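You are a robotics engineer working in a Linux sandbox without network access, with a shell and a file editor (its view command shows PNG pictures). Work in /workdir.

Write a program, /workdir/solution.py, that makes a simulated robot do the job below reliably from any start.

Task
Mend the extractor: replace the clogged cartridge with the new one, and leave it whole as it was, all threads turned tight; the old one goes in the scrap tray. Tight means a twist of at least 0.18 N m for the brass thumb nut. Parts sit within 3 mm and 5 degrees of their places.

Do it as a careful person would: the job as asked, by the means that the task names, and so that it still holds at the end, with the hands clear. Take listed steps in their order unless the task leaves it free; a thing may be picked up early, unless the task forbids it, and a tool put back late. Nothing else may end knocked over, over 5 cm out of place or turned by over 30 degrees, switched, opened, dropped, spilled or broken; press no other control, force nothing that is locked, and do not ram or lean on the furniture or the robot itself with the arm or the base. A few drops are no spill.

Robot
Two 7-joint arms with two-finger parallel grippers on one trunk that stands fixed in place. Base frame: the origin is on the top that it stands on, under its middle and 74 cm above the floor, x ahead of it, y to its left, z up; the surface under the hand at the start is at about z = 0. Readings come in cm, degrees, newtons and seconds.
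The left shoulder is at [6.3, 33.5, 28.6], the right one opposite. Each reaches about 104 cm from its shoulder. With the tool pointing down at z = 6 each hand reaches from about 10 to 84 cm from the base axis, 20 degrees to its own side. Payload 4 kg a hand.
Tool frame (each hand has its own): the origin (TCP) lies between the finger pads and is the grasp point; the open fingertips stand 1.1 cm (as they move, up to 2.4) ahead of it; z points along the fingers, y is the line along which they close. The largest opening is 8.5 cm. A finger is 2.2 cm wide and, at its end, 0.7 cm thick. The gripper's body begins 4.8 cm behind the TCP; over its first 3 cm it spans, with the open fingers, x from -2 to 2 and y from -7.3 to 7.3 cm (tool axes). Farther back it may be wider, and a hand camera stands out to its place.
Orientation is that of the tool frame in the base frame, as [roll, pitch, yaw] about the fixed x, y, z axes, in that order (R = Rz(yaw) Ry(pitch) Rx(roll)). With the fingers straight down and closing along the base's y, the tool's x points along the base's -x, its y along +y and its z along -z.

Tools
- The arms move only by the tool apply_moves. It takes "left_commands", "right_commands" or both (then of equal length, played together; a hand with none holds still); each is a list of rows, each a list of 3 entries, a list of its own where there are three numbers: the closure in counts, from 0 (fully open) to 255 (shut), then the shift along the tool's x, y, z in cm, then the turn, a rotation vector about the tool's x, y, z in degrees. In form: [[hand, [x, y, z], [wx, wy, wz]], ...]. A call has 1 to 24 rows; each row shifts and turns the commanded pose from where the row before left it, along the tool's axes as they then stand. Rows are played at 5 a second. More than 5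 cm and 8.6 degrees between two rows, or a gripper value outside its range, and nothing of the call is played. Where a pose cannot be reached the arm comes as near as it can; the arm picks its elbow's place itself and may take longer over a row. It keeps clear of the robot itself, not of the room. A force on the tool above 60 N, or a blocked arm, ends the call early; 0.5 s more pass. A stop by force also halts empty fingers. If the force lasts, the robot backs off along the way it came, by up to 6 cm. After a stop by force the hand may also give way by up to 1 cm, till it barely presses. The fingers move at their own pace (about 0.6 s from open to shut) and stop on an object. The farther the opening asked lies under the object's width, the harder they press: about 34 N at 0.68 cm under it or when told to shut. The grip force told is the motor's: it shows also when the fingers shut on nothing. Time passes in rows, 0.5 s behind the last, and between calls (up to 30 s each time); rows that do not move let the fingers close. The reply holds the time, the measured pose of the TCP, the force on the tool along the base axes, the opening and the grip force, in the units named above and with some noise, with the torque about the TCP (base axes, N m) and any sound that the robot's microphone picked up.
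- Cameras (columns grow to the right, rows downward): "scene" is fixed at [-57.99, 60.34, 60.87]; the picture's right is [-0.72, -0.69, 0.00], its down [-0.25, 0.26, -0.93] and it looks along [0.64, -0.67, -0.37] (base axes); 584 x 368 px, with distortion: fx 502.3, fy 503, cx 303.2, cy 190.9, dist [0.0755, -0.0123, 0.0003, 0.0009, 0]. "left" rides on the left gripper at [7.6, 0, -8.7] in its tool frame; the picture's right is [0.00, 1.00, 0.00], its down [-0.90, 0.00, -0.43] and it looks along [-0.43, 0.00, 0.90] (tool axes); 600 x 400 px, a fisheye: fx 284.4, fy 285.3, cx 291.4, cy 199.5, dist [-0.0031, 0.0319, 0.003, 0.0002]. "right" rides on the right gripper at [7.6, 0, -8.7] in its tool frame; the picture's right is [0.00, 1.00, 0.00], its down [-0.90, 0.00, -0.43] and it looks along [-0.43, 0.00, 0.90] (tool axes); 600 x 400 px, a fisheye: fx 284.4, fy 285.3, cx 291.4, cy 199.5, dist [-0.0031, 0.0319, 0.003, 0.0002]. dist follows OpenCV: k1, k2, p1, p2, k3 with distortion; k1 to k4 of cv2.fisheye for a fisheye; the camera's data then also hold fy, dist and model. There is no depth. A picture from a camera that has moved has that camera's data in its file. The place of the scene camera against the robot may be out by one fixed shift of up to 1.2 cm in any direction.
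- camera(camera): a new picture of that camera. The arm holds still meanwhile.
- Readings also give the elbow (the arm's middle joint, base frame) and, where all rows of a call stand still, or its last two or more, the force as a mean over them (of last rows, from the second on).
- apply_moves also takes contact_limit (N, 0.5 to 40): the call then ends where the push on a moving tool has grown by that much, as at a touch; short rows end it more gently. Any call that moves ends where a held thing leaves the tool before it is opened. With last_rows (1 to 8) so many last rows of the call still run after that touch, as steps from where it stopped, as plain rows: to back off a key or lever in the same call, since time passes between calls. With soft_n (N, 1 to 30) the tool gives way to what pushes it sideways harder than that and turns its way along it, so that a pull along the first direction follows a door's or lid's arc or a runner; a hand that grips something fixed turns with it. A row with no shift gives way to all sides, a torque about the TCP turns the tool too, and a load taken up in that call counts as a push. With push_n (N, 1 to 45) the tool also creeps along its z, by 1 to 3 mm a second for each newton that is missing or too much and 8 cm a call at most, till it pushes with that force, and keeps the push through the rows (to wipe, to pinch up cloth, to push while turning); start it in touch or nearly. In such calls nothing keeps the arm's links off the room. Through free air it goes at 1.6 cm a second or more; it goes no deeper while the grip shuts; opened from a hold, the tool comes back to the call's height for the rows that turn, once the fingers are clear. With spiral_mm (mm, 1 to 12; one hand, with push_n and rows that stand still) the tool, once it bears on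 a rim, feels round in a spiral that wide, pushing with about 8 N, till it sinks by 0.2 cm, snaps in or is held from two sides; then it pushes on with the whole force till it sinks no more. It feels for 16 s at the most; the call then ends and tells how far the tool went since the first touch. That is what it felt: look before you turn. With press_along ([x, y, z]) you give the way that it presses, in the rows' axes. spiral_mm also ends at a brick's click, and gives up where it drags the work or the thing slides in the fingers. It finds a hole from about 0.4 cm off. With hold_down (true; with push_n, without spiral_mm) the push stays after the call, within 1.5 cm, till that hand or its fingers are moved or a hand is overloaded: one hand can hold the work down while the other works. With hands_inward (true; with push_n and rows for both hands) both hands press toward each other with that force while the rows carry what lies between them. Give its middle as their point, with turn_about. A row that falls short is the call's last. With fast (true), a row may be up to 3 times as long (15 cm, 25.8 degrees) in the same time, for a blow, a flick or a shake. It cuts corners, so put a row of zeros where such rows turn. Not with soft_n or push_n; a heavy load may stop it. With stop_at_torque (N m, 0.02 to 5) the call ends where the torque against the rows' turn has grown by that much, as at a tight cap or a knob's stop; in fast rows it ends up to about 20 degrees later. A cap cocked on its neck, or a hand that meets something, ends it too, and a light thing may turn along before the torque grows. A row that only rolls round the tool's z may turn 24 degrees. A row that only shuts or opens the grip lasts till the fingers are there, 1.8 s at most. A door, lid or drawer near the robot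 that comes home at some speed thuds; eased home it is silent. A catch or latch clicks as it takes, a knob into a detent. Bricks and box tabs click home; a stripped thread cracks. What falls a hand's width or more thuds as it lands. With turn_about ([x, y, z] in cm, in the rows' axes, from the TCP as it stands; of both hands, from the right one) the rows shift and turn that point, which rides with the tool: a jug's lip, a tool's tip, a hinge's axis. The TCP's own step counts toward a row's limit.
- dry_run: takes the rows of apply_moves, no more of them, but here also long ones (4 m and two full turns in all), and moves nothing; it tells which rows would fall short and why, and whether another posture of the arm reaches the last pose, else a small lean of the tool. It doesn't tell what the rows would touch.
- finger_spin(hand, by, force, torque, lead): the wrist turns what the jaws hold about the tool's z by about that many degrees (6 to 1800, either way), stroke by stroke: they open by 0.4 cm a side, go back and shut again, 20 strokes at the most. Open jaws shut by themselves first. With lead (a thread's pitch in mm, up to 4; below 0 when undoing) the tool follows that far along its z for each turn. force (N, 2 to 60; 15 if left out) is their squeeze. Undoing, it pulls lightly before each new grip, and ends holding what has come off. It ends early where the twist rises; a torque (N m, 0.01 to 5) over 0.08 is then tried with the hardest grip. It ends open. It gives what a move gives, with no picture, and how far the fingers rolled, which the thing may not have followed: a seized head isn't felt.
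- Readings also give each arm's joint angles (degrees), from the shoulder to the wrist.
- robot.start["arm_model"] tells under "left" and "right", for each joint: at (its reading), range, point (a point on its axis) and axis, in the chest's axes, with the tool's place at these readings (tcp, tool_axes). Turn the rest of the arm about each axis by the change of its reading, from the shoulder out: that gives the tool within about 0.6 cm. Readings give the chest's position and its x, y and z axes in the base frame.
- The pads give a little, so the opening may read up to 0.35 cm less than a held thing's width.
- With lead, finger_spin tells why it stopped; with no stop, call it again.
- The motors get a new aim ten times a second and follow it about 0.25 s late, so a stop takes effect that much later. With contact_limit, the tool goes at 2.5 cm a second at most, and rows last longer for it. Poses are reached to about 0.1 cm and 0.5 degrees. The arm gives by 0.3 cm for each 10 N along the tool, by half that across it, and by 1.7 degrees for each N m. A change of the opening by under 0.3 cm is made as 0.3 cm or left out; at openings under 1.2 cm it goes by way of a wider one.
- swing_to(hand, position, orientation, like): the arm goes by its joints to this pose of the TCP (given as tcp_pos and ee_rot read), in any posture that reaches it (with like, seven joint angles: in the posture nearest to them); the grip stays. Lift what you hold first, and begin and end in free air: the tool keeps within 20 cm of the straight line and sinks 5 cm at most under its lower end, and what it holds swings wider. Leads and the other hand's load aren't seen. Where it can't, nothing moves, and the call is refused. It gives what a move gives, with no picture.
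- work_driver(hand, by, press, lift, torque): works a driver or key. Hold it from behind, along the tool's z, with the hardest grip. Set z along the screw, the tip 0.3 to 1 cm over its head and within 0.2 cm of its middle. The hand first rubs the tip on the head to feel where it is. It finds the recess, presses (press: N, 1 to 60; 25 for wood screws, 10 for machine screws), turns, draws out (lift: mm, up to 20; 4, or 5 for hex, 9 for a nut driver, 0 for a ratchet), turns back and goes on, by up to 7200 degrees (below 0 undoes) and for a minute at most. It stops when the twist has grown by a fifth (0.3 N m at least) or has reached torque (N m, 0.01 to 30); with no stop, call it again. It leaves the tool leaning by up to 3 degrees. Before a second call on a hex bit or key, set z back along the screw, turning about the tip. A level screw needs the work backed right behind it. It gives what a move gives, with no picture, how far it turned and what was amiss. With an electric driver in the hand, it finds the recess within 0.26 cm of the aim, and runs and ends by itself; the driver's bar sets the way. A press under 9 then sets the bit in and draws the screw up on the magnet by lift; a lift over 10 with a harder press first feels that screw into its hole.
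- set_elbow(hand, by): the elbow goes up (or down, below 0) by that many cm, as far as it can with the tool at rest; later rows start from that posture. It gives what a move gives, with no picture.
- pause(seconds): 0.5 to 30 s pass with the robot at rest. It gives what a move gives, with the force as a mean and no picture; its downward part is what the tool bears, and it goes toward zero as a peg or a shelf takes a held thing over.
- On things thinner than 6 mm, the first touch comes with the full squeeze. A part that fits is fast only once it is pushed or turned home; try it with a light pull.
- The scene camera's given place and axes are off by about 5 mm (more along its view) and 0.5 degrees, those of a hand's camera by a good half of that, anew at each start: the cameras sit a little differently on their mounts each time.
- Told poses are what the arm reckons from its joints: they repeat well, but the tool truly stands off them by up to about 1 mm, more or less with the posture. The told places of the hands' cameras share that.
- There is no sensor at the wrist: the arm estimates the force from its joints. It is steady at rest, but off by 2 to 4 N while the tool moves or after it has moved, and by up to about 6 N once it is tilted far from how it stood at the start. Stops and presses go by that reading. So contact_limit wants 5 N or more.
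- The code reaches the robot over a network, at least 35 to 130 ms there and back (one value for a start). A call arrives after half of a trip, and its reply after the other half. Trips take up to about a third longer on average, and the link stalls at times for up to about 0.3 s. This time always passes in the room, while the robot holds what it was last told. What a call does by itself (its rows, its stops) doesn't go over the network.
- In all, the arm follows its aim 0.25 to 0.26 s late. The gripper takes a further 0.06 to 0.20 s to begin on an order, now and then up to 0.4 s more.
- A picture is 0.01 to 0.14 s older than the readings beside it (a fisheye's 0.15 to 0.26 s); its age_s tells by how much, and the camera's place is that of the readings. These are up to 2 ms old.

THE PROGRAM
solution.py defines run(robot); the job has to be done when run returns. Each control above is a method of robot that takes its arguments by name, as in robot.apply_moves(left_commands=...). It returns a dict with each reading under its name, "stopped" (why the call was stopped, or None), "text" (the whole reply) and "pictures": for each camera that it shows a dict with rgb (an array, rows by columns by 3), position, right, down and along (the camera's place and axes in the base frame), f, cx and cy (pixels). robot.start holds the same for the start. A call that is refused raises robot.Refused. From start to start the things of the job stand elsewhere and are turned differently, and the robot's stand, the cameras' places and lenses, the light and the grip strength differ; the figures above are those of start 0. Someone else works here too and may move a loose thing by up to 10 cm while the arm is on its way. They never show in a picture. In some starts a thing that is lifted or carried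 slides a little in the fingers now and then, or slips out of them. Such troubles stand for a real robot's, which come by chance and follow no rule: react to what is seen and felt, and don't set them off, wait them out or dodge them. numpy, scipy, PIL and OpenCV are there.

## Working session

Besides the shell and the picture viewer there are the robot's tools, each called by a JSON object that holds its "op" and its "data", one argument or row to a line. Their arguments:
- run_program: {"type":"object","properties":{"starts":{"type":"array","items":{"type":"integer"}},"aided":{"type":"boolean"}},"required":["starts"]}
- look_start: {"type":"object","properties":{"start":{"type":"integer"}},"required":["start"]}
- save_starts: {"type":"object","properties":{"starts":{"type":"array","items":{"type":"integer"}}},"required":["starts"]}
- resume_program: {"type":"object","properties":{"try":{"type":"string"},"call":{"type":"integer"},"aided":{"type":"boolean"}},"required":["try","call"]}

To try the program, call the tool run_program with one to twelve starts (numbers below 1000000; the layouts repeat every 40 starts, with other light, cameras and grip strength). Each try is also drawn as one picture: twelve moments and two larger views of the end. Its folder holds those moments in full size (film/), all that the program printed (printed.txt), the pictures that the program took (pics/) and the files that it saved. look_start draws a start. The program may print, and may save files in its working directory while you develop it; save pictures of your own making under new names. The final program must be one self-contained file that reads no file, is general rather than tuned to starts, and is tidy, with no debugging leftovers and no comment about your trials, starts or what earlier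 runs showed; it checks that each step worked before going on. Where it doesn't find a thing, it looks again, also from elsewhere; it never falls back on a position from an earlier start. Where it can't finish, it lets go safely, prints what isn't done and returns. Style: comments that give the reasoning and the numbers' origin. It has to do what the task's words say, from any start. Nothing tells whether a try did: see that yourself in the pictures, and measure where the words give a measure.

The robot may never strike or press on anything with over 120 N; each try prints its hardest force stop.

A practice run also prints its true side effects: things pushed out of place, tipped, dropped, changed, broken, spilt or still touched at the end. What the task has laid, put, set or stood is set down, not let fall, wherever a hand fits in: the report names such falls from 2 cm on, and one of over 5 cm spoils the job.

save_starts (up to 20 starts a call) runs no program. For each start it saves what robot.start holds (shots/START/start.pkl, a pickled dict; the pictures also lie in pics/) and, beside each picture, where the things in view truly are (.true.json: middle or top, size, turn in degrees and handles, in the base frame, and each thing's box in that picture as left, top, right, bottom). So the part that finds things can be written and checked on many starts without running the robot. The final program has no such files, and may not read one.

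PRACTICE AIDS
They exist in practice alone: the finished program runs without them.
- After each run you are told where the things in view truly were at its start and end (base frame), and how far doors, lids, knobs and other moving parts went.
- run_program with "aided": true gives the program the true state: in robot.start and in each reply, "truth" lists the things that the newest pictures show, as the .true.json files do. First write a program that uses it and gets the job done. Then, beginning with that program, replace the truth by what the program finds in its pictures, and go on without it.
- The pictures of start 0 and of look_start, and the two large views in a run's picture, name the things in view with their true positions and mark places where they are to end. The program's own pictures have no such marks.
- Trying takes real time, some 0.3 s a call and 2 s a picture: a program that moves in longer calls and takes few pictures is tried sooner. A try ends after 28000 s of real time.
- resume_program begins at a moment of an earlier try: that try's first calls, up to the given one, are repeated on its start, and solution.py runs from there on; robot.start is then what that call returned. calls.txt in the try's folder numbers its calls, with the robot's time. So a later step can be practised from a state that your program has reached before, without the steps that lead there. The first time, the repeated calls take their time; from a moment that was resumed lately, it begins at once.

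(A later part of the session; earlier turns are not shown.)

```bash
cd /workdir && cat dev/src/f_job.py | tail -n +420; cat dev/src/e_table.py; cat dev/hooks.py
```

```text
        table = self.table
        things = self.things(but=part) + self.blocked + list(reserved)
        room, ground = table.room(table.heights(things, 0) == 0), np.maximum(table.heights(things, 2), table.tall)
        spots = table.cells[::3, ::3][table.clearance[::3, ::3] > 8]
        solids = np.array(part.shape.solids)

        def awkward(hand):      # an upright hand works and looks best 30 to 62 from its shoulder
            return np.maximum(abs(np.linalg.norm(spots - hand.shoulder[:2], axis=1) - 46) - 16, 0)

        onward = self.goal_pose(part, goal)[:3, 3]
        takers = [other for other in self.hands if goal != ASIDE and self.vantage(other, onward, 0, 4)[0] < 20]
        detour = (np.linalg.norm(spots - (hand.frame if hand.load is part else part.pose)[:2, 3], axis=1)
                  + 3 * awkward(hand) + 5 * np.min([awkward(taker) for taker in takers or [hand]], axis=0))
        options = []
        for lean, angle in restings(part.shape, grasp):
            lowest = placed(pose(lean=lean), np.vstack([placed(grasp, part.shape.hull), HAND_HULL]))[:, 2].min()
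            # To turn a nut over, the hand leans across the arm and wants room all round.
            for twist in (-90, 90) if angle or lean < -20 else range(-60, 61, 30):
                frames = pose(np.c_[spots, np.full(len(spots), -lowest)], hand.bearing(spots) + twist, lean)
                middles = placed(frames @ grasp, solids[:, :3] * (1, 1, 0))
                gap = (table.at(room, middles) - solids[:, 2]).min(1)
                margin = (table.at(table.clearance, middles) - solids[:, 2]).min(1)
                points = placed(frames, HAND_HULL)
                headroom = (points[..., 2] - table.at(ground, points)).min(1)
                cost = (detour + 3 * np.maximum(hand.strain(frames), hand.strain(lifted(frames, CARRY_HEIGHT)))
                        + 5 * np.maximum((14 if angle else 4) - gap, 0) + 3 * np.maximum(7 - margin, 0) + 2 * angle)
                cost[(gap < 0.8) | (margin < 1.5) | (headroom < -0.01)] = np.inf
                options.append((cost.min(), len(options), frames[cost.argmin()]))
        if np.isinf(min(options)[0]):
            raise Mishap(f'there is no room to lay the {part.name} down')
        return min(options)[2]

    # Handling

    def bring(self, part, goal):
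        """Look, pick up, put down, and look again, until the part is seen to be at its goal."""
        for _ in range(16):
            try:
                self.work_with(self.choose_grasp(part, goal)[0])
                self.locate(part)
                if self.has_arrived(part, goal):
                    return
                hand, turn, lean = self.choose_grasp(part, goal)
                self.work_with(hand)
                self.pick_up(part, turn, lean)
                self.put_down(part, goal)
                self.locate(part)
                if self.has_arrived(part, goal):
                    return
            except Mishap as mishap:
                print(mishap)
                self.hand.failures.append((self.hand.frame, 3))     # so the next go differs
                self.let_go()
        raise GiveUp(f"the {part.name} can't be put {goal}")

    def let_go(self):
        """Set down whatever the working hand holds, open it and draw it back."""
        hand = self.hand
        try:
            if hand.load:
                hand.shift(3, 0.5, contact_limit=10)
                self.put_aside(hand.load, ASIDE)
        except Mishap as mishap:
            print(mishap)
        try:
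            if hand.load:
                hand.load.pose, hand.load.sure = hand.frame @ hand.grasp, False
                hand.lower(hand.load.pose[2, 3] + 0.5, 0.3)
            hand.release()
            hand.rise_to(14, 1)
            hand.raise_elbow()
        except Mishap as mishap:
            print(mishap)

    def pick_up(self, part, turn, lean):
        hand = self.hand
        # Look once more from just above: somebody may have moved it meanwhile.
        self.travel(lifted(self.grasp_frame(part, turn, lean), 5))
        view = hand.look()
        if self.is_mounted(part):
            self.sight_extractor(view)
        if part.shape is NUT and self.is_mounted(part):
            part.pose = pose(np.r_[self.seat(part)[:2, 3], part.pose[2, 3]])
        elif part.sure and not self.confirm(part, view):
            part.sure = False
            raise Mishap(f'the {part.name} is no longer where it was')
        frame = self.grasp_frame(part, turn, lean)
        hand.settle(lifted(frame, 2), 0.06)
        if hand.lower(2, 0.3) > 0.4:
            part.sure = False
            raise Mishap(f'the fingers met something above the {part.name}')
        hand.settle(frame, 0.06)
        if part.shape is NUT and self.is_mounted(part):
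            self.unscrew(part)
        else:
            hand.grip(SHUT)
        if abs(hand.opening - part.shape.width) > 0.35:
            part.sure = False
            raise Mishap(f'the fingers missed the {part.name}')
        # Closing has brought it midway between the pads.
        hand.load, hand.grasp = part, np.linalg.inv(hand.frame) @ part.pose
        hand.grasp[1, 3] -= hold_point(part.shape, hand.grasp)[1]
        # Straight up, out of the housing or off the studs.
        clear = (HOUSING_TOP if part.shape.width < 2.3 else STUD_TOP) + 0.9 if self.is_mounted(part) else 0
        if hand.shift(max(clear - part.pose[2, 3], 1.5), 0.4, contact_limit=12):
            hand.release()
            part.sure = False
            raise Mishap(f'the {part.name} is stuck')
        self.inspect_load()

    def put_down(self, part, goal):
        hand = self.hand
        strain, _ = self.delivery(hand, part.shape, hand.grasp, self.goal_pose(part, goal))
        if goal == ASIDE or not part.sure or np.isinf(strain):
            self.put_aside(part, goal)
        elif goal == IN_TRAY:
            self.put_in_tray(part)
        else:
            self.insert(part)

    def set_down(self, floor):
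        """Lower the load until it is felt to rest at this height, and leave it there."""
        hand, part = self.hand, self.hand.load

        def gap():
            return placed(hand.frame @ hand.grasp, part.shape.hull)[:, 2].min() - floor

        if hand.lower(gap() - 0.8, 0.4) < 0.3:
            hand.lower(gap() + 0.8)
        where = hand.frame @ hand.grasp
        if abs(gap()) > (0.5 if part.sure else 0.9):
            self.blocked.append((part.shape, pose(where[:3, 3] * (1, 1, 0))))
            raise Mishap(f'the {part.name} finds nothing level to rest on')
        part.sure = part.sure and tilt(where) < 10
        part.pose = pose(np.r_[where[:2, 3], floor], angles(where)[0]) if part.sure else where
        hand.release()
        hand.shift(3, 1)

    def put_aside(self, part, goal):
        hand = self.hand
        # Room is scarce, so the nuts keep off the spots that the big parts are going to need.
        reserved = []
        for big in (self.grille, self.prefilter):
            if part.shape is NUT and self.is_mounted(big):
                taker, turn, lean = self.choose_grasp(big, ASIDE)
                grasp = np.linalg.inv(self.grasp_frame(big, turn, lean)) @ big.pose
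                reserved.append((big.shape, self.parking(big, ASIDE, taker, grasp, reserved) @ grasp))
        frame = lifted(self.parking(part, goal, hand, hand.grasp, reserved), CARRY_HEIGHT)
        # Leaning far back while it turns, the wrist could flip over: one after the other.
        yaw, lean, _ = angles(frame)
        upright = hand_frame((frame @ pose((0, 0, -HOLD_AHEAD)))[:3, 3], yaw, 0) if lean < -20 else None
        if upright is not None:
            self.travel(upright)
        self.travel(frame)
        self.inspect_load()
        self.set_down(0)
        if upright is not None:
            hand.move(upright)

    def put_in_tray(self, part):
        hand = self.hand
        for _ in range(4):
            strain, frame = self.delivery(hand, part.shape, hand.grasp, self.goal_pose(part, IN_TRAY))
            if np.isinf(strain):
                break
            self.travel(lifted(frame, CARRY_HEIGHT))
            view = self.inspect_load()
            view.cover(part.shape, hand.frame @ hand.grasp)
            middle = self.tray.pose[:2, 3]
            where, score = sweep(TRAY, [view], middle - 12, middle + 12, count=2)[0]
            if score < 0.15:
                break
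            self.tray.pose, _ = fit(TRAY, [view], where, (1, 1, 0, 0, 0, 5))
            if apart(self.tray.pose, hand.frame @ hand.grasp) < 0.8 and tilt(hand.frame @ hand.grasp) < 4:
                self.set_down(TRAY_FLOOR)
                return
        self.put_aside(part, IN_TRAY)

    def insert(self, part):
        """Put the load into the housing or onto the studs, which leave it about 0.1 of play."""
        hand = self.hand
        entry = HOUSING_TOP if part.shape.width < 2.3 else STUD_TOP
        bottom = THREAD_TOP if part.shape is NUT else part.seat[2, 3]

        def aim(foot):
            strain, frame = self.delivery(hand, part.shape, hand.grasp, self.seat(part))
            if np.isinf(strain):
                raise Mishap(f'the {part.name} has slid too far in the fingers')
            return lifted(frame, foot - part.seat[2, 3])

        def foot():
            return (hand.frame @ hand.grasp)[2, 3]

        self.travel(aim(entry + 1.0))
        for attempt in range(4):
            # The part and the extractor show in the same picture, so most errors cancel.
            for _ in range(3):
                before = aim(entry + 0.5)
                self.sight_extractor(self.inspect_load())
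                hand.settle(aim(entry + 0.5))
                if np.abs(placed(before, HAND_HULL) - placed(aim(entry + 0.5), HAND_HULL)).max() < 0.4:
                    break
            hand.lower(foot() - entry + 0.7, 0.1)
            if foot() > entry - 0.3 and (attempt or part.shape is NUT):
                hand.feel_for_hole()
            if foot() < entry - 0.3:
                hand.lower(max(foot() - bottom, 0) + 0.3, 0.2)
                if part.shape is NUT:       # the thread catches under a push of about 12 N
                    hand.press(0.4 + 0.1 * attempt)
                if hand.is_held_fast() if part.shape is NUT else foot() < bottom + 0.25:
                    part.pose = lifted(self.seat(part), bottom - part.seat[2, 3])
                    hand.load = None
                    if part.shape is NUT:
                        self.screw_on(part)
                    hand.release()
                    hand.rise_to(entry + 5, 1)
                    if part.shape is NUT:
                        self.check_seated(part)
                    return
            hand.shift(entry + 1.0 - foot(), 0.4)
        raise Mishap(f"the {part.name} won't go into its place")

    # Turning the nuts. The hand turns about the stud itself, so it may lean meanwhile.

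    def stroke(self, nut, closure, twist, lean):
        """Set the fingers, then turn round the stud to `twist` from the bearing."""
        hand = self.hand
        # Rows count from the commanded pose, and a gripped nut holds the hand a little off it.
        here = hand.aim if hand.closure >= FIRMLY else hand.frame
        if closure != hand.closure:
            hand.grip(closure)
            self.centre(nut)
        start, end = hand.course(holding(NUT, nut.pose, hand.bearing(nut.pose[:3, 3]) + twist, lean), here=here)
        path = np.linspace(start, end, 2 + int(np.abs(end - start)[3:].sum() / 8))
        arc = np.array([holding(NUT, nut.pose, *turn)[:3, 3] for turn in path[:, 3:5]])
        path[:, :3] = arc + np.outer(np.linspace(1, 0, len(path)), start[:3] - arc[0])
        hand.follow(path, 2)
        self.centre(nut)

    def centre(self, nut):
        """The arm gives until a gripped nut is midway between the pads. Felt in two
        directions, this puts the stud right to about 0.02."""
        hand = self.hand
        if hand.closure >= FIRMLY and hand.opening > NUT.width - 0.3:
            aside = hold_point(NUT, np.linalg.inv(hand.frame) @ nut.pose)[1]
            nut.pose[:2, 3] -= aside * hand.frame[:2, 1]

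    def unscrew(self, nut):
        """Turn the nut until a light pull lifts it; it stays in the fingers."""
        hand = self.hand
        _, lean = self.turning(hand, nut)
        for _ in range(10 * 180 // STROKE):     # the thread has a good 6 turns
            self.stroke(nut, OFF_NUT, -STROKE, lean)
            nut.pose[2, 3] = min(nut.pose[2, 3] + PITCH * STROKE / 180, THREAD_TOP)
            self.stroke(nut, SHUT, STROKE, lean)
            if abs(hand.opening - NUT.width) > 0.35:
                return
            if nut.pose[2, 3] > THREAD_TOP - 1.5 * PITCH and not hand.is_held_fast():
                nut.pose[2, 3] += 0.35
                return
            hand.raise_elbow()
        raise Mishap(f"the {nut.name} doesn't come off")

    def screw_on(self, nut):
        """Run the nut down and tighten it. The grip limits the twist, so the thread is safe."""
        hand = self.hand
        _, lean = self.turning(hand, nut)
        seated = nut.seat[2, 3]
        for _ in range(9 * 180 // STROKE):
            self.stroke(nut, OFF_NUT, STROKE, lean)
            nut.pose[2, 3] = max(nut.pose[2, 3] - PITCH * STROKE / 180, seated)
            self.stroke(nut, FIRMLY, -STROKE, lean)
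            hand.raise_elbow()
            if nut.pose[2, 3] < seated + 0.1 * PITCH:
                twist = self.twist_borne(nut, lean)
                if twist > TIGHT:
                    print(f'the {nut.name} bears a twist of {twist:.2f} N m')
                    return
        raise Mishap(f"the {nut.name} doesn't tighten")

    def twist_borne(self, nut, lean):
        """Turn on by small steps; returns the twist under which the nut stands still, or 0.

        Pads that slip round the nut ride over its ridges, which opens them by 0.2. The
        torque reading scatters by 0.1 and has an offset that depends on the way the joints
        turn, so the open hand makes the same turn for comparison.
        """
        hand = self.hand

        def turn(closure):
            self.stroke(nut, OFF_NUT, STROKE, lean)
            readings = []
            for twist in range(STROKE - 5, -STROKE, -5):
                self.stroke(nut, closure, twist, lean)
                readings.append((hand.opening, hand.reading('wrist_torque')[2]))
            return np.array(readings).T

        openings, torques = turn(FIRMLY)
        if (openings - np.minimum.accumulate(openings)).max() < 0.1:
            return 0
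        return np.sort(torques)[-3:].mean() - turn(OFF_NUT)[1].mean()

    def check_seated(self, nut):
        """A nut that binds on its way down would feel tight too, so measure its height."""
        views = self.look_around(hold_point(NUT, nut.pose), 9, (-60, 0, 60))
        nut.pose, share = fit(NUT, views, nut.pose, (0.3, 0.3, 0.5, 0, 0, 0), things=self.hiding(nut), wide=True)
        nut.tight = share > 0.5 and nut.pose[2, 3] < nut.seat[2, 3] + 0.3


def run(robot):
    job = Job(robot)
    steps = job.steps()
    try:
        while steps:
            steps[0][1]()
            print('done:', steps.pop(0)[0])
    except (GiveUp, Mishap) as trouble:
        print(f'Stopped: {trouble}. Not done: ' + '; '.join(name for name, _ in steps))
        if job.hand:
            job.let_go()
    if job.hand:
        try:
            job.rest(job.hand)
        except Mishap as mishap:
            print(mishap)
# ------------------------------------------------------------------------------- table

class Thing:
    """Something that the job is about, where it was last seen."""

    def __init__(self, name, shape, seat=None):
        self.name, self.shape = name, shape
        self.seat = seat        # its place in the extractor's frame, for a part
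        self.pose = None
        self.sure = True        # False once it has fallen, until it is clear how it lies
        self.tight = False      # for a nut: felt to be tight and seen to be all the way down


class Table:
    """A map of the table: where it is bare, and how high the things on it are."""

    CELL = 0.5
    LOW, HIGH = np.array([-10.0, -100.0]), np.array([90.0, 100.0])

    def __init__(self, views, things, hands):
        self.cells = np.moveaxis(np.mgrid[self.LOW[0]:self.HIGH[0]:self.CELL,
                                          self.LOW[1]:self.HIGH[1]:self.CELL], 0, 2)
        points = np.dstack([self.cells, np.zeros(self.cells.shape[:2])])
        bare = np.zeros(self.cells.shape[:2], bool)
        for view in views:
            pixels = view.lookup(points)
            seen = view.votes[COLOURS.index('table')][pixels] > 0
            # Brown streaks in pictures and paintings are narrower than 3.5.
            bare |= ndimage.binary_opening(ndimage.median_filter(seen, 3), np.ones((7, 7)))
        # The job's own things are low and are entered where they stand at the time.
        for shape, where in things:
            bare |= self.distance_to(where[:2, 3]) < shape.radius + 2.5
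        # Specks of paint and shadows leave holes far smaller than anything that stands there.
        bare = ~ndimage.binary_opening(~bare, np.ones((5, 5)))
        # The robot's mast and the feet of its arms. Behind them the floor looks like the table.
        for place in [(1.0, 0.0)] + [hand.shoulder[:2] for hand in hands]:
            bare &= self.distance_to(place) > 5.5
        self.bare = bare & (self.cells[..., 0] > -3)
        self.clearance = self.room(self.bare)
        # All else may be tall. The leaflet rises by 2.75 for each cm from its edge; begun
        # 3 cm early, that slope takes in a paint jar too.
        self.tall = np.clip(2.75 * (self.room(~self.bare) - self.clearance + 3), 0, 28)

    def room(self, free):
        """For each cell, the distance to the nearest one that isn't free."""
        return ndimage.distance_transform_edt(free) * self.CELL

    def distance_to(self, place):
        return np.linalg.norm(self.cells - place, axis=2)

    def at(self, layer, points):
        index = ((points[..., :2] - self.LOW) / self.CELL + 0.5).astype(int)
        index = np.clip(index, 0, np.array(layer.shape) - 1)
        return layer[index[..., 0], index[..., 1]]

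    def heights(self, things, margin):
        """The heights of the things, given as (shape, pose), widened by the margin."""
        layer = np.zeros(self.bare.shape)
        for shape, where in things:
            for x, y, radius, top in shape.solids:
                foot, head = placed(where, np.array([[x, y, 0], [x, y, top]]))
                height = max(foot[2], head[2]) + radius * np.sin(np.radians(tilt(where)))
                inside = self.distance_to((foot + head)[:2] / 2) < radius + margin
                layer[inside] = np.maximum(layer[inside], height)
        return layer




# ---- dev hooks
import pickle, time as _time, sys as _sys, traceback as _tb, builtins as _b
np.set_printoptions(suppress=True,precision=2,linewidth=220)
_LOG=open('log.txt','w'); _S={'n':0,'truth':[],'views':[],'job':None,'t':0}
def log(*a): _b.print(*a,file=_LOG,flush=True)
def print(*a):
    log('>>>',*a)
    _S['p']=_S.get('p',0)+(not str(a[0]).startswith('done'))
    if not str(a[0]).startswith('done') and (_S['p']<=9 or str(a[0]).startswith('Stopped')): _b.print('[%d]'%_S['n'],str(a[0])[:90])
def _sh(T): return np.r_[T[:3,3],angles(T)]
_call=Hand.call
def _c(self,tool,**k):
    _S['n']+=1
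    try: return _call(self,tool,**k)
    finally:
        r=self.readings; _S['t']=r['time']; rows=k.get(self.name+'_commands',[])
        ex=[l for l in r['text'].split('\n') if not l.startswith(('left_','right_','chest','time')) and 'joints allow' not in l]
        log('  %d %s %s n%d c%d %s t%.0f'%(_S['n'],self.name[0],tool[:5],len(rows),self.closure,[x for x in k if 'comm' not in x and x not in('hand','seconds')] or '',r['time']),_sh(self.frame),'F',self.reading('ft_force'),'Mz',self.reading('wrist_torque')[2],'w',self.opening,self.reading('grasp_force'),'el%.0f'%self.reading('elbow')[2],'q567 %.0f %.0f %.0f'%tuple(self.reading('joint angles')[4:]),[e[:150] for e in ex] or '')
Hand.call=_c
class _Proxy:
    def __init__(s,r): s._r=r
    def __getattr__(s,k): return getattr(s._r,k)
    def camera(s,**k):
        r=s._r.camera(**k); _S['n']+=1; _S['truth']=r.get('truth',[]); _S['pic']=r['pictures'][k['camera']]; return r
_look=Hand.look
def _l(self):
    v=_look(self); v.n=_S['n']; j=_S['job']
    _S['views'].append(dict(n=v.n,hand=self.name,opening=self.opening,frame=self.frame,mount=self.mount.copy(),truth=_S['truth'],load=self.load and self.load.name,grasp=self.grasp.copy(),
        poses={t.name:None if t.pose is None else t.pose.copy() for t in j.loose+[j.extractor]},caller=_sys._getframe(1).f_code.co_name))
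    log('  %d LOOK %s'%(v.n,self.name)); return v
Hand.look=_l
def _truth(name,T,shape):
    key={'first nut':'nut','second nut':'nut','old cartridge':'clogged','new cartridge':'new','scrap tray':'tray'}.get(name,name)
    c=[t for t in _S['truth'] if (key in t['name'] or (key=='clogged' and 'old' in t['name'])) and 'centre' in t]
    if not c: return ''
    mid=placed(T,np.array([[0,0,max(s[3] for s in shape.solids)/2]]))[0]
    t=min(c,key=lambda t:np.linalg.norm(t['centre']-mid))
    return 'TRUE %s y%s t%s ERR %s'%(t['centre'],t['yaw'],t['tilt'],mid-t['centre'])
_names={id(v):k for k,v in list(globals().items()) if isinstance(v,Shape)}
_fit=fit
def fit(shape,views,start,spread,*a,**k):
    T,q=_fit(shape,views,start,spread,*a,**k); log('    fit',_names[id(shape)],_sys._getframe(1).f_code.co_name,_sh(T),'share %.2f'%q,'moved',_sh(T)-_sh(start),('mount %s'%_sh(views[0].hand.mount)) if k.get('calibrate') else ''); return T,q
_climb=climb
def climb(shape,views,start,*a,**k):
    T,q=_climb(shape,views,start,*a,**k); c=_sys._getframe(1).f_code.co_name
    if c!='sweep' or _sys._getframe(2).f_code.co_name in('survey','put_in_tray'): log('    climb',_names[id(shape)],c,_sh(T),'score %.2f'%q)
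    return T,q
def _wrap(name):
    f=getattr(Job,name)
    def g(self,*a,**k):
        d=[getattr(x,'name',x) for x in a if not isinstance(x,(np.ndarray,View,list))]
        if name not in('confirm','inspect_load','choose_grasp'): log('#',name,*d)
        r=f(self,*a,**k)
        if name in('locate','confirm','check_seated'): log('   =',name,a[0].name,_sh(a[0].pose),r,_truth(a[0].name,a[0].pose,a[0].shape))
        if name=='inspect_load': h=self.hand; log('   = load',h.load.name,'G',_sh(h.grasp),'P',_sh(h.frame@h.grasp),_truth(h.load.name,h.frame@h.grasp,h.load.shape))
        if name=='choose_grasp': log('   = grasp',r[0].name,np.round(r[1:],1))
        if name=='twist_borne': log('   = twist',r)
        if name=='survey':
            im=np.dstack([self.table.tall*8,self.table.bare*120+np.minimum(self.table.clearance*8,130),np.zeros_like(self.table.tall)]); cv2.imwrite('map.png',im.astype(np.uint8)[::-1,::-1]); pickle.dump(self.table.bare,open('bare.pkl','wb'))
        return r
    setattr(Job,name,g)
for _n in 'survey bring locate confirm inspect_load choose_grasp pick_up put_aside put_in_tray insert unscrew screw_on twist_borne check_seated examine_nut let_go rest set_down'.split(): _wrap(_n)
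_init=Job.__init__
def _i(self,robot): _init(self,robot); _S['job']=self
Job.__init__=_i
_run=run
def run(robot):
    t=_time.process_time()
    try: _run(_Proxy(robot))
    except Exception: log(_tb.format_exc()); _b.print(_tb.format_exc()[-600:])
    finally: pickle.dump(_S['views'],open('views.pkl','wb')); _b.print('cpu %.0f'%(_time.process_time()-t))
```

```bash
cd /workdir && cat dev/src/b_shapes.py dev/src/c_vision.py
```

```text
# ------------------------------------------------------------------------------ shapes
# All sizes are measured on the extractor itself. Its frame stands on the table under the
# middle of the housing, with x along the line of the studs.

STUD_X = 9.2            # the studs' distance from the middle
STUD_TOP = 7.4
THREAD_TOP = 6.85       # a nut slides down the plain tip until its foot is here
PITCH = 0.1
HOUSING_RADIUS = 7.2
HOUSING_TOP = 5.7
PLATE_TOP = 0.4
TRAY_FLOOR = 0.4

COLOURS = ('table', 'black', 'white', 'green', 'blue', 'red', 'brass', 'olive')


class Wall:
    """An upright face between two heights: points on its outline and their normals,
    which point away from the side that has more of the `contrast`."""

    def __init__(self, points, normals, low, high, contrast):
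        self.points, self.normals = np.asarray(points, float), np.asarray(normals, float)
        self.low, self.high, self.contrast = low, high, contrast


def round_wall(radius, low, high, contrast, count, x=0.0, inward=False, keep=None):
    points, normals = ring(radius, 0, count, x), ring(-1 if inward else 1, 0, count)
    chosen = keep(points) if keep else slice(None)
    return Wall(points[chosen], normals[chosen], low, high, contrast)


def flat_wall(start, end, low, high, contrast, count):
    """Seen from above, the solid lies to the left of the way from start to end."""
    along = np.subtract(end, start)
    points = start + np.outer((np.arange(count) + 1) / (count + 1), along)
    normal = np.r_[along[1], -along[0], 0] / np.linalg.norm(along)
    return Wall(np.c_[points, np.zeros(count)], np.tile(normal, (count, 1)), low, high, contrast)


def box_walls(corners, low, high, contrast, count):
    return [flat_wall(a, b, low, high, contrast, count)
            for a, b in zip(corners, corners[1:] + corners[:1])]


def grille_walls(foot):
    low, high = foot, foot + 0.5
    walls = [round_wall(7.2, low, high, 'black', 90, keep=lambda p: abs(p[:, 1]) > 2.3)]
    for end in (1, -1):
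        root, tip = np.array([7.0, 1.85]) * end, np.array([9.5, 1.26]) * end
        walls += [round_wall(1.3, low, high, 'black', 24, x=end * STUD_X,
                             keep=lambda p: abs(p[:, 0]) > 9.5),
                  flat_wall(tip, root, low, high, 'black', 7),
                  flat_wall(root * (1, -1), tip * (1, -1), low, high, 'black', 7)]
    return walls


class Shape:
    """How a thing looks and how much room it takes.

    patches: (points, colour, weight); a weight below 0 says that the colour is not there.
    solids:  upright cylinders (x, y, radius, top) that contain the thing.
    period:  the turn about z after which it looks the same; 0 for a round thing.
    hold, width: how high over its foot the pads take it, and how thick it is there.
    """

    def __init__(self, patches, walls, solids, period=0, hold=None, width=None):
        self.points = np.vstack([points for points, _, _ in patches])
        self.colours = np.concatenate([[COLOURS.index(colour)] * len(points)
                                       for points, colour, _ in patches])
        weights = np.concatenate([[weight / len(points)] * len(points)
                                  for points, _, weight in patches])
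        self.weights = weights / np.abs(weights).sum()
        self.walls, self.solids, self.period = walls, solids, period
        self.hold, self.width = hold, width
        self.radius = max(np.hypot(x, y) + radius for x, y, radius, _ in solids)
        self.hull = np.vstack([ring(share * radius, z, 16, x, y) for x, y, radius, top in solids
                               for share, z in ((0.5, 0), (1, 0), (1, top))])


def dish(colour, filling, bed, top):
    """A round dish, 12 across with a wall of 0.3, and a knob of 1.8 in the middle of its bed."""
    patches = [(np.vstack([ring(r, bed) for r in (2.6, 4.2)]), filling, 1),
               (ring(0.5, top, 6), colour, 1),
               (ring(5.85, top, 24), colour, 1),
               (ring(4.2, bed), colour, -0.5),
               (ring(8.2, top), colour, -0.5)]
    walls = [round_wall(6.0, 0, top, colour, 72),
             round_wall(5.7, bed + 0.05, top, colour, 72, inward=True),
             round_wall(0.9, bed, top - 0.2, colour, 16)]
    # The fingertips reach 0.6 past the point that they hold and stay 0.35 over the bed.
    return Shape(patches, walls, [(0, 0, 6.0, top)], hold=bed + 0.95, width=2.0)


NEW_CARTRIDGE = dish('green', 'black', bed=1.2, top=3.0)
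PREFILTER = dish('blue', 'white', bed=0.5, top=2.2)
# The old cartridge's frame has the table's brown, so its bed has to give it away.
OLD_CARTRIDGE = Shape(
    [(np.vstack([ring(r, 1.2, 16) for r in (2.4, 3.5, 4.5)]), 'olive', 2),
     (ring(0.5, 3.0, 6), 'olive', -1), (ring(6.0, 3.0, 24), 'olive', -1)],
    [round_wall(5.7, 1.25, 3.0, 'brown', 72, inward=True), round_wall(0.9, 1.2, 2.8, 'brown', 16)],
    NEW_CARTRIDGE.solids, hold=NEW_CARTRIDGE.hold, width=2.0)
GRILLE = Shape(
    [(np.vstack([ring(6.4, 0.5, 20), ring(0.6, 2.3, 4)]), 'black', 2),
     (mirrored((7.8, 0.9, 0.5), (8.5, 0.7, 0.5), (10.0, 0, 0.5)), 'black', 1.5),
     (mirrored((1.5, 8.0, 0.5), (4.3, 6.9, 0.5), (6.6, 4.8, 0.5), (8.4, 2.7, 0.5),
               (10.0, 2.0, 0.5), (11.3, 0, 0.5)), 'black', -2)],
    grille_walls(0), [(0, 0, 7.2, 0.5), (0, 0, 1.3, 2.3), (8.7, 0, 1.8, 0.5), (-8.7, 0, 1.8, 0.5)],
    period=180, hold=1.45, width=2.6)
# A knurled head, 1 high and 2.6 across, on a narrow collar of 0.5.
NUT = Shape(
    [(ring(0.6, 1.5, 8), 'brass', 1), (ring(1.05, 1.5), 'brass', 1.5),
     (ring(2.0, 1.2, 16), 'brass', -2.2), (ring(0.05, 1.5, 2), 'brass', -0.3)],
    [round_wall(1.31, 0.5, 1.5, 'brass', 32), round_wall(0.3, 1.5, 1.5, 'light', 16, inward=True)],
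    [(0, 0, 1.35, 1.5)], hold=1.0, width=2.55)
NUT_PIECES = [np.vstack([ring(radius, z, 16) for z in ends])
              for radius, ends in ((1.31, (0.5, 1.5)), (0.7, (0, 0.5)))]
TRAY = Shape(
    [(mirrored((7.3, 0, 1), (7.3, 3.8, 1), (7.3, 7.3, 1), (3.8, 7.3, 1), (0, 7.3, 1)), 'red', 2),
     (mirrored((10.8, 0, 1.5), (10.8, 5, 1.5), (5, 10.8, 1.5), (0, 10.8, 1.5)), 'red', -1)],
    box_walls([(8.5, -8.5), (8.5, 8.5), (-8.5, 8.5), (-8.5, -8.5)], 0, 3.0, 'red', 14),
    [(0, 0, 9.0, 3.0)] + [(x, y, 3.5, 3.0) for x, y, _ in mirrored((5.7, 5.7, 0))], period=90)

# The base plate is longer on the side that bears the lettering.
PLATE_WALLS = box_walls([(9.5, -10.0), (9.5, 8.5), (-9.5, 8.5), (-9.5, -10.0)],
                        0, PLATE_TOP, 'white', 26)
PLATE_PATCHES = [
    (np.array([(x, y, PLATE_TOP) for x in (-8, -4, 0, 4, 8) for y in (-9.4, 7.6)]), 'white', 1),
    (np.array([(x, y, PLATE_TOP) for x in (-8, -4, 0, 4, 8) for y in (-11, 9.3)]), 'table', 1)]
PLATE_SOLIDS = [(0, -0.7, 10.0, PLATE_TOP)] + [
    (x, y - 0.7, 4.0, PLATE_TOP) for x, y, _ in mirrored((6.5, 6.3, 0))]
HOUSING_SOLIDS = [(0, 0, HOUSING_RADIUS, HOUSING_TOP)] + [
    solid for end in (1, -1)
    for solid in ((8.8 * end, 0, 1.8, HOUSING_TOP), (STUD_X * end, 0, 0.3, STUD_TOP))]
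HOUSING = Shape(PLATE_PATCHES, [], HOUSING_SOLIDS)
OPEN_EXTRACTOR = Shape(PLATE_PATCHES, PLATE_WALLS, HOUSING_SOLIDS + PLATE_SOLIDS, period=360)
WHOLE_EXTRACTOR = Shape(
    PLATE_PATCHES + [(ring(6.4, 6.2, 20), 'black', 2), (ring(9.0, 6.2), 'black', -1),
                     (mirrored((8.5, 0.6, 7.7), (9.9, 0.6, 7.7)), 'brass', 1.5)],
    PLATE_WALLS + grille_walls(HOUSING_TOP)[:1], OPEN_EXTRACTOR.solids, period=360)


# ------------------------------------------------------------------------------ vision

def colour_maps(rgb):
    """How much each pixel looks like each of COLOURS (0 to 1), and the table's own colour.

    Light and colour cast vary, so a pixel is judged against the table, the commonest
    brown of the picture, by the logarithms of red/green, blue/green and brightness.
    On that scale grey lies at (-0.26, 0.38), green at (-0.75, -0.05), blue at (-0.6, 0.9),
    red at (0.8, 0.3), brass at (-0.05, -0.5) and the clogged bed at (-0.14, 0.12).
    """
    smooth = cv2.GaussianBlur(rgb, (0, 0), 0.7) + 6     # + 6 calms the grain of dark pixels
    logs = np.log(np.dstack([smooth[..., 0] / smooth[..., 1], smooth[..., 2] / smooth[..., 1],
                             smooth.mean(2)]))
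    red, blue, light = logs.reshape(-1, 3).T
    counts, reds, blues = np.histogram2d(red[light > 4], blue[light > 4],
                                         [np.arange(0.14, 0.46, 0.02), np.arange(-0.66, -0.24, 0.02)])
    i, j = np.unravel_index(ndimage.gaussian_filter(counts, 1).argmax(), counts.shape)
    on_table = (abs(red - reds[i]) < 0.06) & (abs(blue - blues[j]) < 0.09) & (light > 4)
    if not on_table.any():
        on_table = light >= np.median(light)
    logs -= np.median(logs.reshape(-1, 3)[on_table], axis=0)
    red, blue, light = np.moveaxis(logs, 2, 0)
    grey = ramp(blue, 0.15, 0.28) * ramp(blue, 0.65, 0.52) * ramp(abs(red + 0.27), 0.22, 0.1)
    # Brass that mirrors a lamp turns pale, but stays yellower than white.
    gleam = ramp(light, 0.4, 0.55) * ramp(red + blue, 0.07, 0)
    brass = np.maximum(ramp(red + blue, -0.12, -0.28) * ramp(red, -0.48, -0.38), gleam)
    # Full glare has no colour left. It is brass if that is what borders on it.
    glares, count = ndimage.label(rgb.min(2) > 225)
    borders = ndimage.grey_dilation(glares, 5) * (glares == 0)
    brassy = 1 + np.flatnonzero(ndimage.mean(brass, borders, 1 + np.arange(count)) > 0.25) if count else []
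    brass[np.isin(glares, brassy)] = 1
    wide_red, wide_blue, wide_light = np.moveaxis(cv2.GaussianBlur(logs, (0, 0), 1.5), 2, 0)
    speckle = cv2.medianBlur(abs(light - wide_light), 5)
    maps = {
        'table': (ramp(abs(blue + 1.4 * red), 0.22, 0.12) * ramp(red, -0.15, -0.09)
                  * ramp(red, 0.28, 0.18) * ramp(light, 0.6, 0.45)),
        'black': grey * ramp(light, 0.1, -0.1),
        'white': grey * ramp(light, -0.2, 0.05),
        'green': ramp(red, -0.36, -0.52) * ramp(blue, 0.45, 0.3),
        'blue': ramp(blue, 0.52, 0.7),
        'red': ramp(red, 0.3, 0.5),
        'brass': brass,
        'olive': (ramp(abs(wide_red + 0.145), 0.085, 0.05) * ramp(abs(wide_blue - 0.1), 0.2, 0.12)
                  * ramp(cv2.GaussianBlur(speckle, (0, 0), 2), 0.008, 0.016))}
    return np.array([maps[name] for name in COLOURS]), np.median(rgb.reshape(-1, 3)[on_table], axis=0)


class View:
    """One picture of a hand's fisheye camera."""

    def __init__(self, picture, hand):
        self.hand = hand
        self.told = np.eye(4)
        self.told[:3] = np.array([picture[key] for key in ('right', 'down', 'along', 'position')]).T
        self.focal = np.array([picture['f'], picture['fy']])
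        self.centre = np.array([picture['cx'], picture['cy']])
        self.distortion = np.r_[np.asarray(picture['dist'])[::-1], 1]
        self.rgb = np.asarray(picture['rgb'], np.float32)
        self.clear = self._clear_pixels(hand.opening)
        maps, self.table = colour_maps(self.rgb)
        self.votes = (2 * maps - 1) * self.clear    # from -1 to 1; hidden pixels abstain

    def _clear_pixels(self, opening):
        """The pixels inside the lens's circle that the gripper doesn't cover."""
        rows, columns = self.rgb.shape[:2]
        clear = np.zeros((rows, columns), np.uint8)
        cv2.circle(clear, tuple(int(c) for c in self.centre), int(1.08 * self.focal[0]), 1, -1)
        # The fingers swing on arcs: as they open, their tips draw back from 2.4 to 1.1.
        gap, tip = opening / 2, 2.4 - 1.3 * (opening / 8.5) ** 2.5
        pad = [(x, y, z) for x in (-1.1, 1.0) for y in (gap, gap + 0.9)
               for z in (tip, tip - 3.9)]
        link = [(x, y, z) for x in (-1.5, 1.2) for y, z in (
            (gap + 0.2, tip - 3.9), (gap + 2.2, tip - 4.3), (6.6, -7.4), (0.3, -8.0))]
        body = mirrored((2.2, 4.0, -6.3), (3.8, 4.0, -9.0))
        from_tool = np.array([[0, 1, 0], [-0.903, 0, -0.43], [-0.43, 0, 0.903]])
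        for points, side in itertools.product((pad, link, body), (1, -1)):
            pixels = self._pixels((np.multiply(points, (1, side, 1)) - (7.6, 0, -8.7)) @ from_tool.T)
            cv2.fillConvexPoly(clear, cv2.convexHull(pixels.astype(np.int32)), 0)
        clear[[0, -1]] = clear[:, [0, -1]] = 0
        return cv2.erode(clear, np.ones((5, 5), np.uint8)).astype(np.float32)

    def _pixels(self, points):
        radial = np.hypot(points[..., 0], points[..., 1]) + 1e-9
        angle = np.arctan2(radial, points[..., 2])
        bent = angle * np.polyval(self.distortion, angle * angle)
        return points[..., :2] * (bent / radial)[..., None] * self.focal + self.centre

    @property
    def camera(self):
        return self.told @ self.hand.mount

    def project(self, points, camera=None):
        camera = self.camera if camera is None else camera
        return self._pixels((points - camera[:3, 3]) @ camera[:3, :3])

    def lookup(self, points):
        """The rows and columns of the pixels that show the points."""
        pixels = np.clip(self.project(points) + 0.5, 0, np.array(self.clear.shape[::-1]) - 1)
        return pixels[..., 1].astype(int), pixels[..., 0].astype(int)

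    def contrast(self, name):
        """A picture in which things of that colour are brighter than what is round them."""
        red, green, blue = np.moveaxis(self.rgb, 2, 0)
        light = self.rgb.mean(2)
        if name == 'brass':
            return np.maximum(green * self.table[2] / self.table[1] - blue, 0.5 * green - 0.75 * self.table[1])
        return {'black': -red, 'light': light, 'white': blue, 'green': green - (red + blue) / 2,
                'blue': blue - red, 'red': red - green, 'brown': 120 * np.log((red + 6) / (green + 6))}[name]

    def hidden(self, points, things):
        """Which points lie behind one of the things, given as (shape, pose). A point well
        inside a thing lies in its hollow and shows unless the rim is in the way."""
        eye = self.camera[:3, 3]
        behind = np.zeros(len(points), bool)
        for shape, where in things:
            for x, y, radius, top in shape.solids:
                axis = placed(where, np.linspace((x, y, 0), (x, y, top), 1 + int(np.ceil(top / 1.2))))
                inside = ((np.linalg.norm((points - axis[0])[:, :2], axis=1) < radius - 0.9)
                          & (points[:, 2] > axis[0, 2] - 0.3))
                for middle in axis:
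                    share = (middle[2] - points[:, 2]) / (eye[2] - points[:, 2])
                    miss = np.linalg.norm(points + share[:, None] * (eye - points) - middle, axis=1)
                    behind |= ((middle[2] > points[:, 2] + 0.6)
                               & np.where(inside, miss > radius - 1.4, miss < radius + 0.25))
        return behind

    def cover(self, shape, where):
        """Leave out the pixels that show this thing."""
        outline = cv2.convexHull(self.project(placed(where, shape.hull * 1.04)).astype(np.int32))
        cv2.fillConvexPoly(self.clear, outline, 0)
        self.votes *= self.clear


def match(shape, views, poses):
    """How well the shape's colours fit at each pose, from -1 to 1. Only the two best
    views count, since something may stand in the way of the others."""
    scores = []
    for batch in np.array_split(poses, 1 + len(poses) // 4000):
        points = placed(batch, shape.points)
        each = [view.votes[(shape.colours,) + view.lookup(points)] @ shape.weights for view in views]
        scores.append(np.sort(each, axis=0)[-2:].mean(0))
    return np.concatenate(scores)


def climb(shape, views, start, spread, frame=None):
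    """The pose round `start` whose colours match best, and its match (cross-entropy search).

    spread: how far to look in each of the six directions of nudges(), about `frame`.
    """
    frame = start if frame is None else frame
    rest = np.linalg.inv(frame) @ start
    spread = np.asarray(spread, float)
    random = np.random.default_rng(0)
    mean, steps = np.zeros(6), random.normal(size=(600, 6)) * spread
    for _ in range(9):
        # A slight pull toward the start settles what the colours leave open.
        doubt = 0.003 * ((steps / (spread + 1e-9)) ** 2).sum(1)
        scores = match(shape, views, frame @ nudges(steps) @ rest) - doubt
        best = steps[np.argsort(scores)[-30:]]
        mean = best.mean(0)
        steps = mean + random.normal(size=(300, 30)) @ (best - mean) * 1.3 / np.sqrt(30)
    found = frame @ nudges(mean) @ rest
    return found, match(shape, views, found[None])[0]


def sweep(shape, views, low, high, z=0.0, count=5):
    """Search a rectangle of the table for the shape lying level at height z.

    Returns up to `count` different finds as (pose, match), the best first.
    """
    step = np.clip(shape.radius / 6, 0.5, 1.5)
    yaws = np.arange(0, shape.period or 1, 15 if shape.period > 90 else 22.5)
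    places = np.mgrid[low[0]:high[0]:step, low[1]:high[1]:step].reshape(2, -1).T
    steps = np.zeros((len(places), len(yaws), 6))
    steps[..., :2], steps[..., 2], steps[..., 5] = places[:, None], z, yaws
    poses = nudges(steps.reshape(-1, 6))
    scores = match(shape, views, poses)
    finds = []
    while len(finds) < count and scores.max() > -1:
        start = poses[scores.argmax()]
        scores[np.linalg.norm(poses[:, :2, 3] - start[:2, 3], axis=1) < shape.radius * 0.7] = -1
        finds.append(climb(shape, views, start, (step, step, 0, 0, 0, 8 if shape.period else 0)))
    return sorted(finds, key=lambda find: -find[1])


def find_edges(shape, view, where, reach, things):
    """Look for the shape's outlines up to `reach` pixels from where they should be.

    Returns the outline points that are in sight (in the shape's frame), the pixel found
    for each, the outline's normal there, and whether an edge was found at all.
    """
    eye = placed(np.linalg.inv(where), view.camera[None, :3, 3])[0]
    offsets = np.arange(-reach - 1, reach + 1.01, 0.25)
    found = []
    for wall in shape.walls:
        # Where the camera sees the face of a wall, its colour ends at the foot, else at the top.
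        facing = ((eye - wall.points) * wall.normals).sum(1) > 0
        local = wall.points + np.outer(np.where(facing, wall.low, wall.high), (0, 0, 1))
        points = placed(where, local)
        pixels = view.project(points)
        along = view.project(placed(where, local + 0.01 * np.cross(wall.normals, (0, 0, 1)))) - pixels
        along /= np.linalg.norm(along, axis=1, keepdims=True)
        across = along[:, ::-1] * (1, -1)
        outward = view.project(placed(where, local + 0.01 * wall.normals)) - pixels
        across *= np.sign((across * outward).sum(1))[:, None]
        lines = pixels[:, None] + offsets[:, None] * across[:, None]

        def read(image, shift=0):
            spots = (lines + shift * along[:, None]).astype(np.float32)
            return cv2.remap(image, spots[..., 0], spots[..., 1], cv2.INTER_LINEAR)

        image = view.contrast(wall.contrast)
        profile = np.mean([read(image, shift) for shift in (-1, 0, 1)], axis=0)
        fall = -ndimage.gaussian_filter1d(profile, 3, axis=1, order=1, mode='nearest') * 4
        peak = (fall * np.exp(-0.5 * (offsets / (1.2 * reach)) ** 2))[:, 4:-4].argmax(1) + 4
        index = np.arange(len(peak))
        for _ in range(3):      # from the weighted maximum up to the true one
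            peak = np.clip(peak + np.sign(fall[index, peak + 1] - fall[index, peak - 1]).astype(int)
                           * (np.maximum(fall[index, peak + 1], fall[index, peak - 1]) > fall[index, peak]),
                           1, len(offsets) - 2)
        before, top, after = (fall[index, peak + k] for k in (-1, 0, 1))
        shift = offsets[peak] + 0.125 * np.clip((after - before) / (2 * top - before - after + 1e-6), -1, 1)
        in_sight = (read(view.clear).min(1) > 0.5) & ~view.hidden(points, things)
        # Grain makes slopes of about 1 grey level a pixel.
        found.append([values[in_sight] for values in (
            local, pixels + shift[:, None] * across, across, (top > 2.0) & (abs(shift) < reach))])
    return [np.concatenate(values) for values in zip(*found)]


def fit(shape, views, start, spread, frame=None, things=(), wide=False, calibrate=False):
    """Fit the shape's outlines to the edges in the views.

    spread: how far the pose may be from `start`, as in climb(); 0 keeps a direction fixed.
    things: what may hide a part of the outlines.
    wide:   begin with edges up to 12 pixels away instead of 6.
    With calibrate, the way the camera sits on its mount is fitted too and kept.
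    Returns the pose and the share of the outline in sight that lies on an edge.
    """
    frame = start if frame is None else frame
    rest = np.linalg.inv(frame) @ start
    hand = views[0].hand
    # The told place of a hand's camera is off by about 0.3 cm and 0.3 degrees.
    spread = np.r_[spread, np.full(6, 0.3 if calibrate else 0)]
    free = np.flatnonzero(spread)
    state = np.zeros(12)

    def misses(state, edges):
        where = frame @ nudges(state[:6]) @ rest
        return np.concatenate([
            ((view.project(placed(where, local), view.told @ nudges(state[6:]) if calibrate else None)
              - pixels) * across).sum(1) for view, (local, pixels, across, _) in zip(views, edges)])

    for reach in ((12, 8) if wide else ()) + (6, 4, 3, 3):
        edges = [find_edges(shape, view, frame @ nudges(state[:6]) @ rest, reach, things) for view in views]
        seen = np.concatenate([edge[3] for edge in edges])
        if seen.sum() < 8:
            return start, 0.0
        for _ in range(3):
            miss = misses(state, edges)
            slopes = np.array([(misses(state + 1e-3 * np.eye(12)[k], edges) - miss) / 1e-3 for k in free]).T
            # Robust weights. Neighbouring points err alike, so each counts as good to 1 pixel only.
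            weights = seen / (1 + (miss / (0.33 * reach)) ** 2) ** 2
            prior = spread[free] ** -2.0
            state[free] -= np.linalg.solve(slopes.T * weights @ slopes + np.diag(prior),
                                           slopes.T @ (weights * miss) + prior * state[free])
        if calibrate:
            hand.mount = nudges(state[6:])
    return frame @ nudges(state[:6]) @ rest, np.mean(seen & (abs(misses(state, edges)) < 1.5))


def track(shape, views, start, spread, frame=None, things=()):
    """As fit(), for a thing that is probably still at `start` but may have shifted a little."""
    best = fit(shape, views, start, spread, frame, things)
    if best[1] < 0.85:
        rough, _ = climb(shape, views, start, np.multiply(spread, 1.5), frame)
        best = max([best] + [fit(shape, views, rough, spread, frame, things, wide) for wide in (False, True)],
                   key=lambda result: result[1])
    return best


def fit_nut(views, head, on_table):
    """The pose of a fallen nut whose head is roughly at the given point.

    It may stand on its collar, on its head or, facing any way, on its rim. Its silhouette
    is laid over the brass in the views. The collar mostly hides behind the head, so only
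    on the table, whose height is known, is it certain which way up the nut is.
    """
    def uncovered(where):
        total = 0
        for view in views:
            mask = np.zeros(view.clear.shape, np.uint8)
            for piece in NUT_PIECES:
                corners = (16 * view.project(placed(where, piece))).astype(np.int32)
                cv2.fillConvexPoly(mask, cv2.convexHull(corners), 1, shift=4)
            total -= view.votes[COLOURS.index('brass')][mask > 0].sum()
        return total

    finds = []
    for yaw, lean, height in [(0, 0, 1.0), (0, 180, 0.5)] + [(yaw, 90, 1.25) for yaw in range(0, 360, 45)]:
        def lying(state):
            place = np.r_[state[:2], height if on_table else state[2]]
            return pose(place, state[3], lean) @ pose((0, 0, -NUT.hold))

        simplex = np.r_[head, yaw] + np.vstack([np.zeros(4), np.diag([0.4, 0.4, 0.4, 20])])
        result = optimize.minimize(lambda state: uncovered(lying(state)), simplex[0], method='Nelder-Mead',
                                   options={'initial_simplex': simplex, 'maxfev': 200})
        finds.append((result.fun, lying(result.x)))
    return min(finds, key=lambda find: find[0])[1]
```

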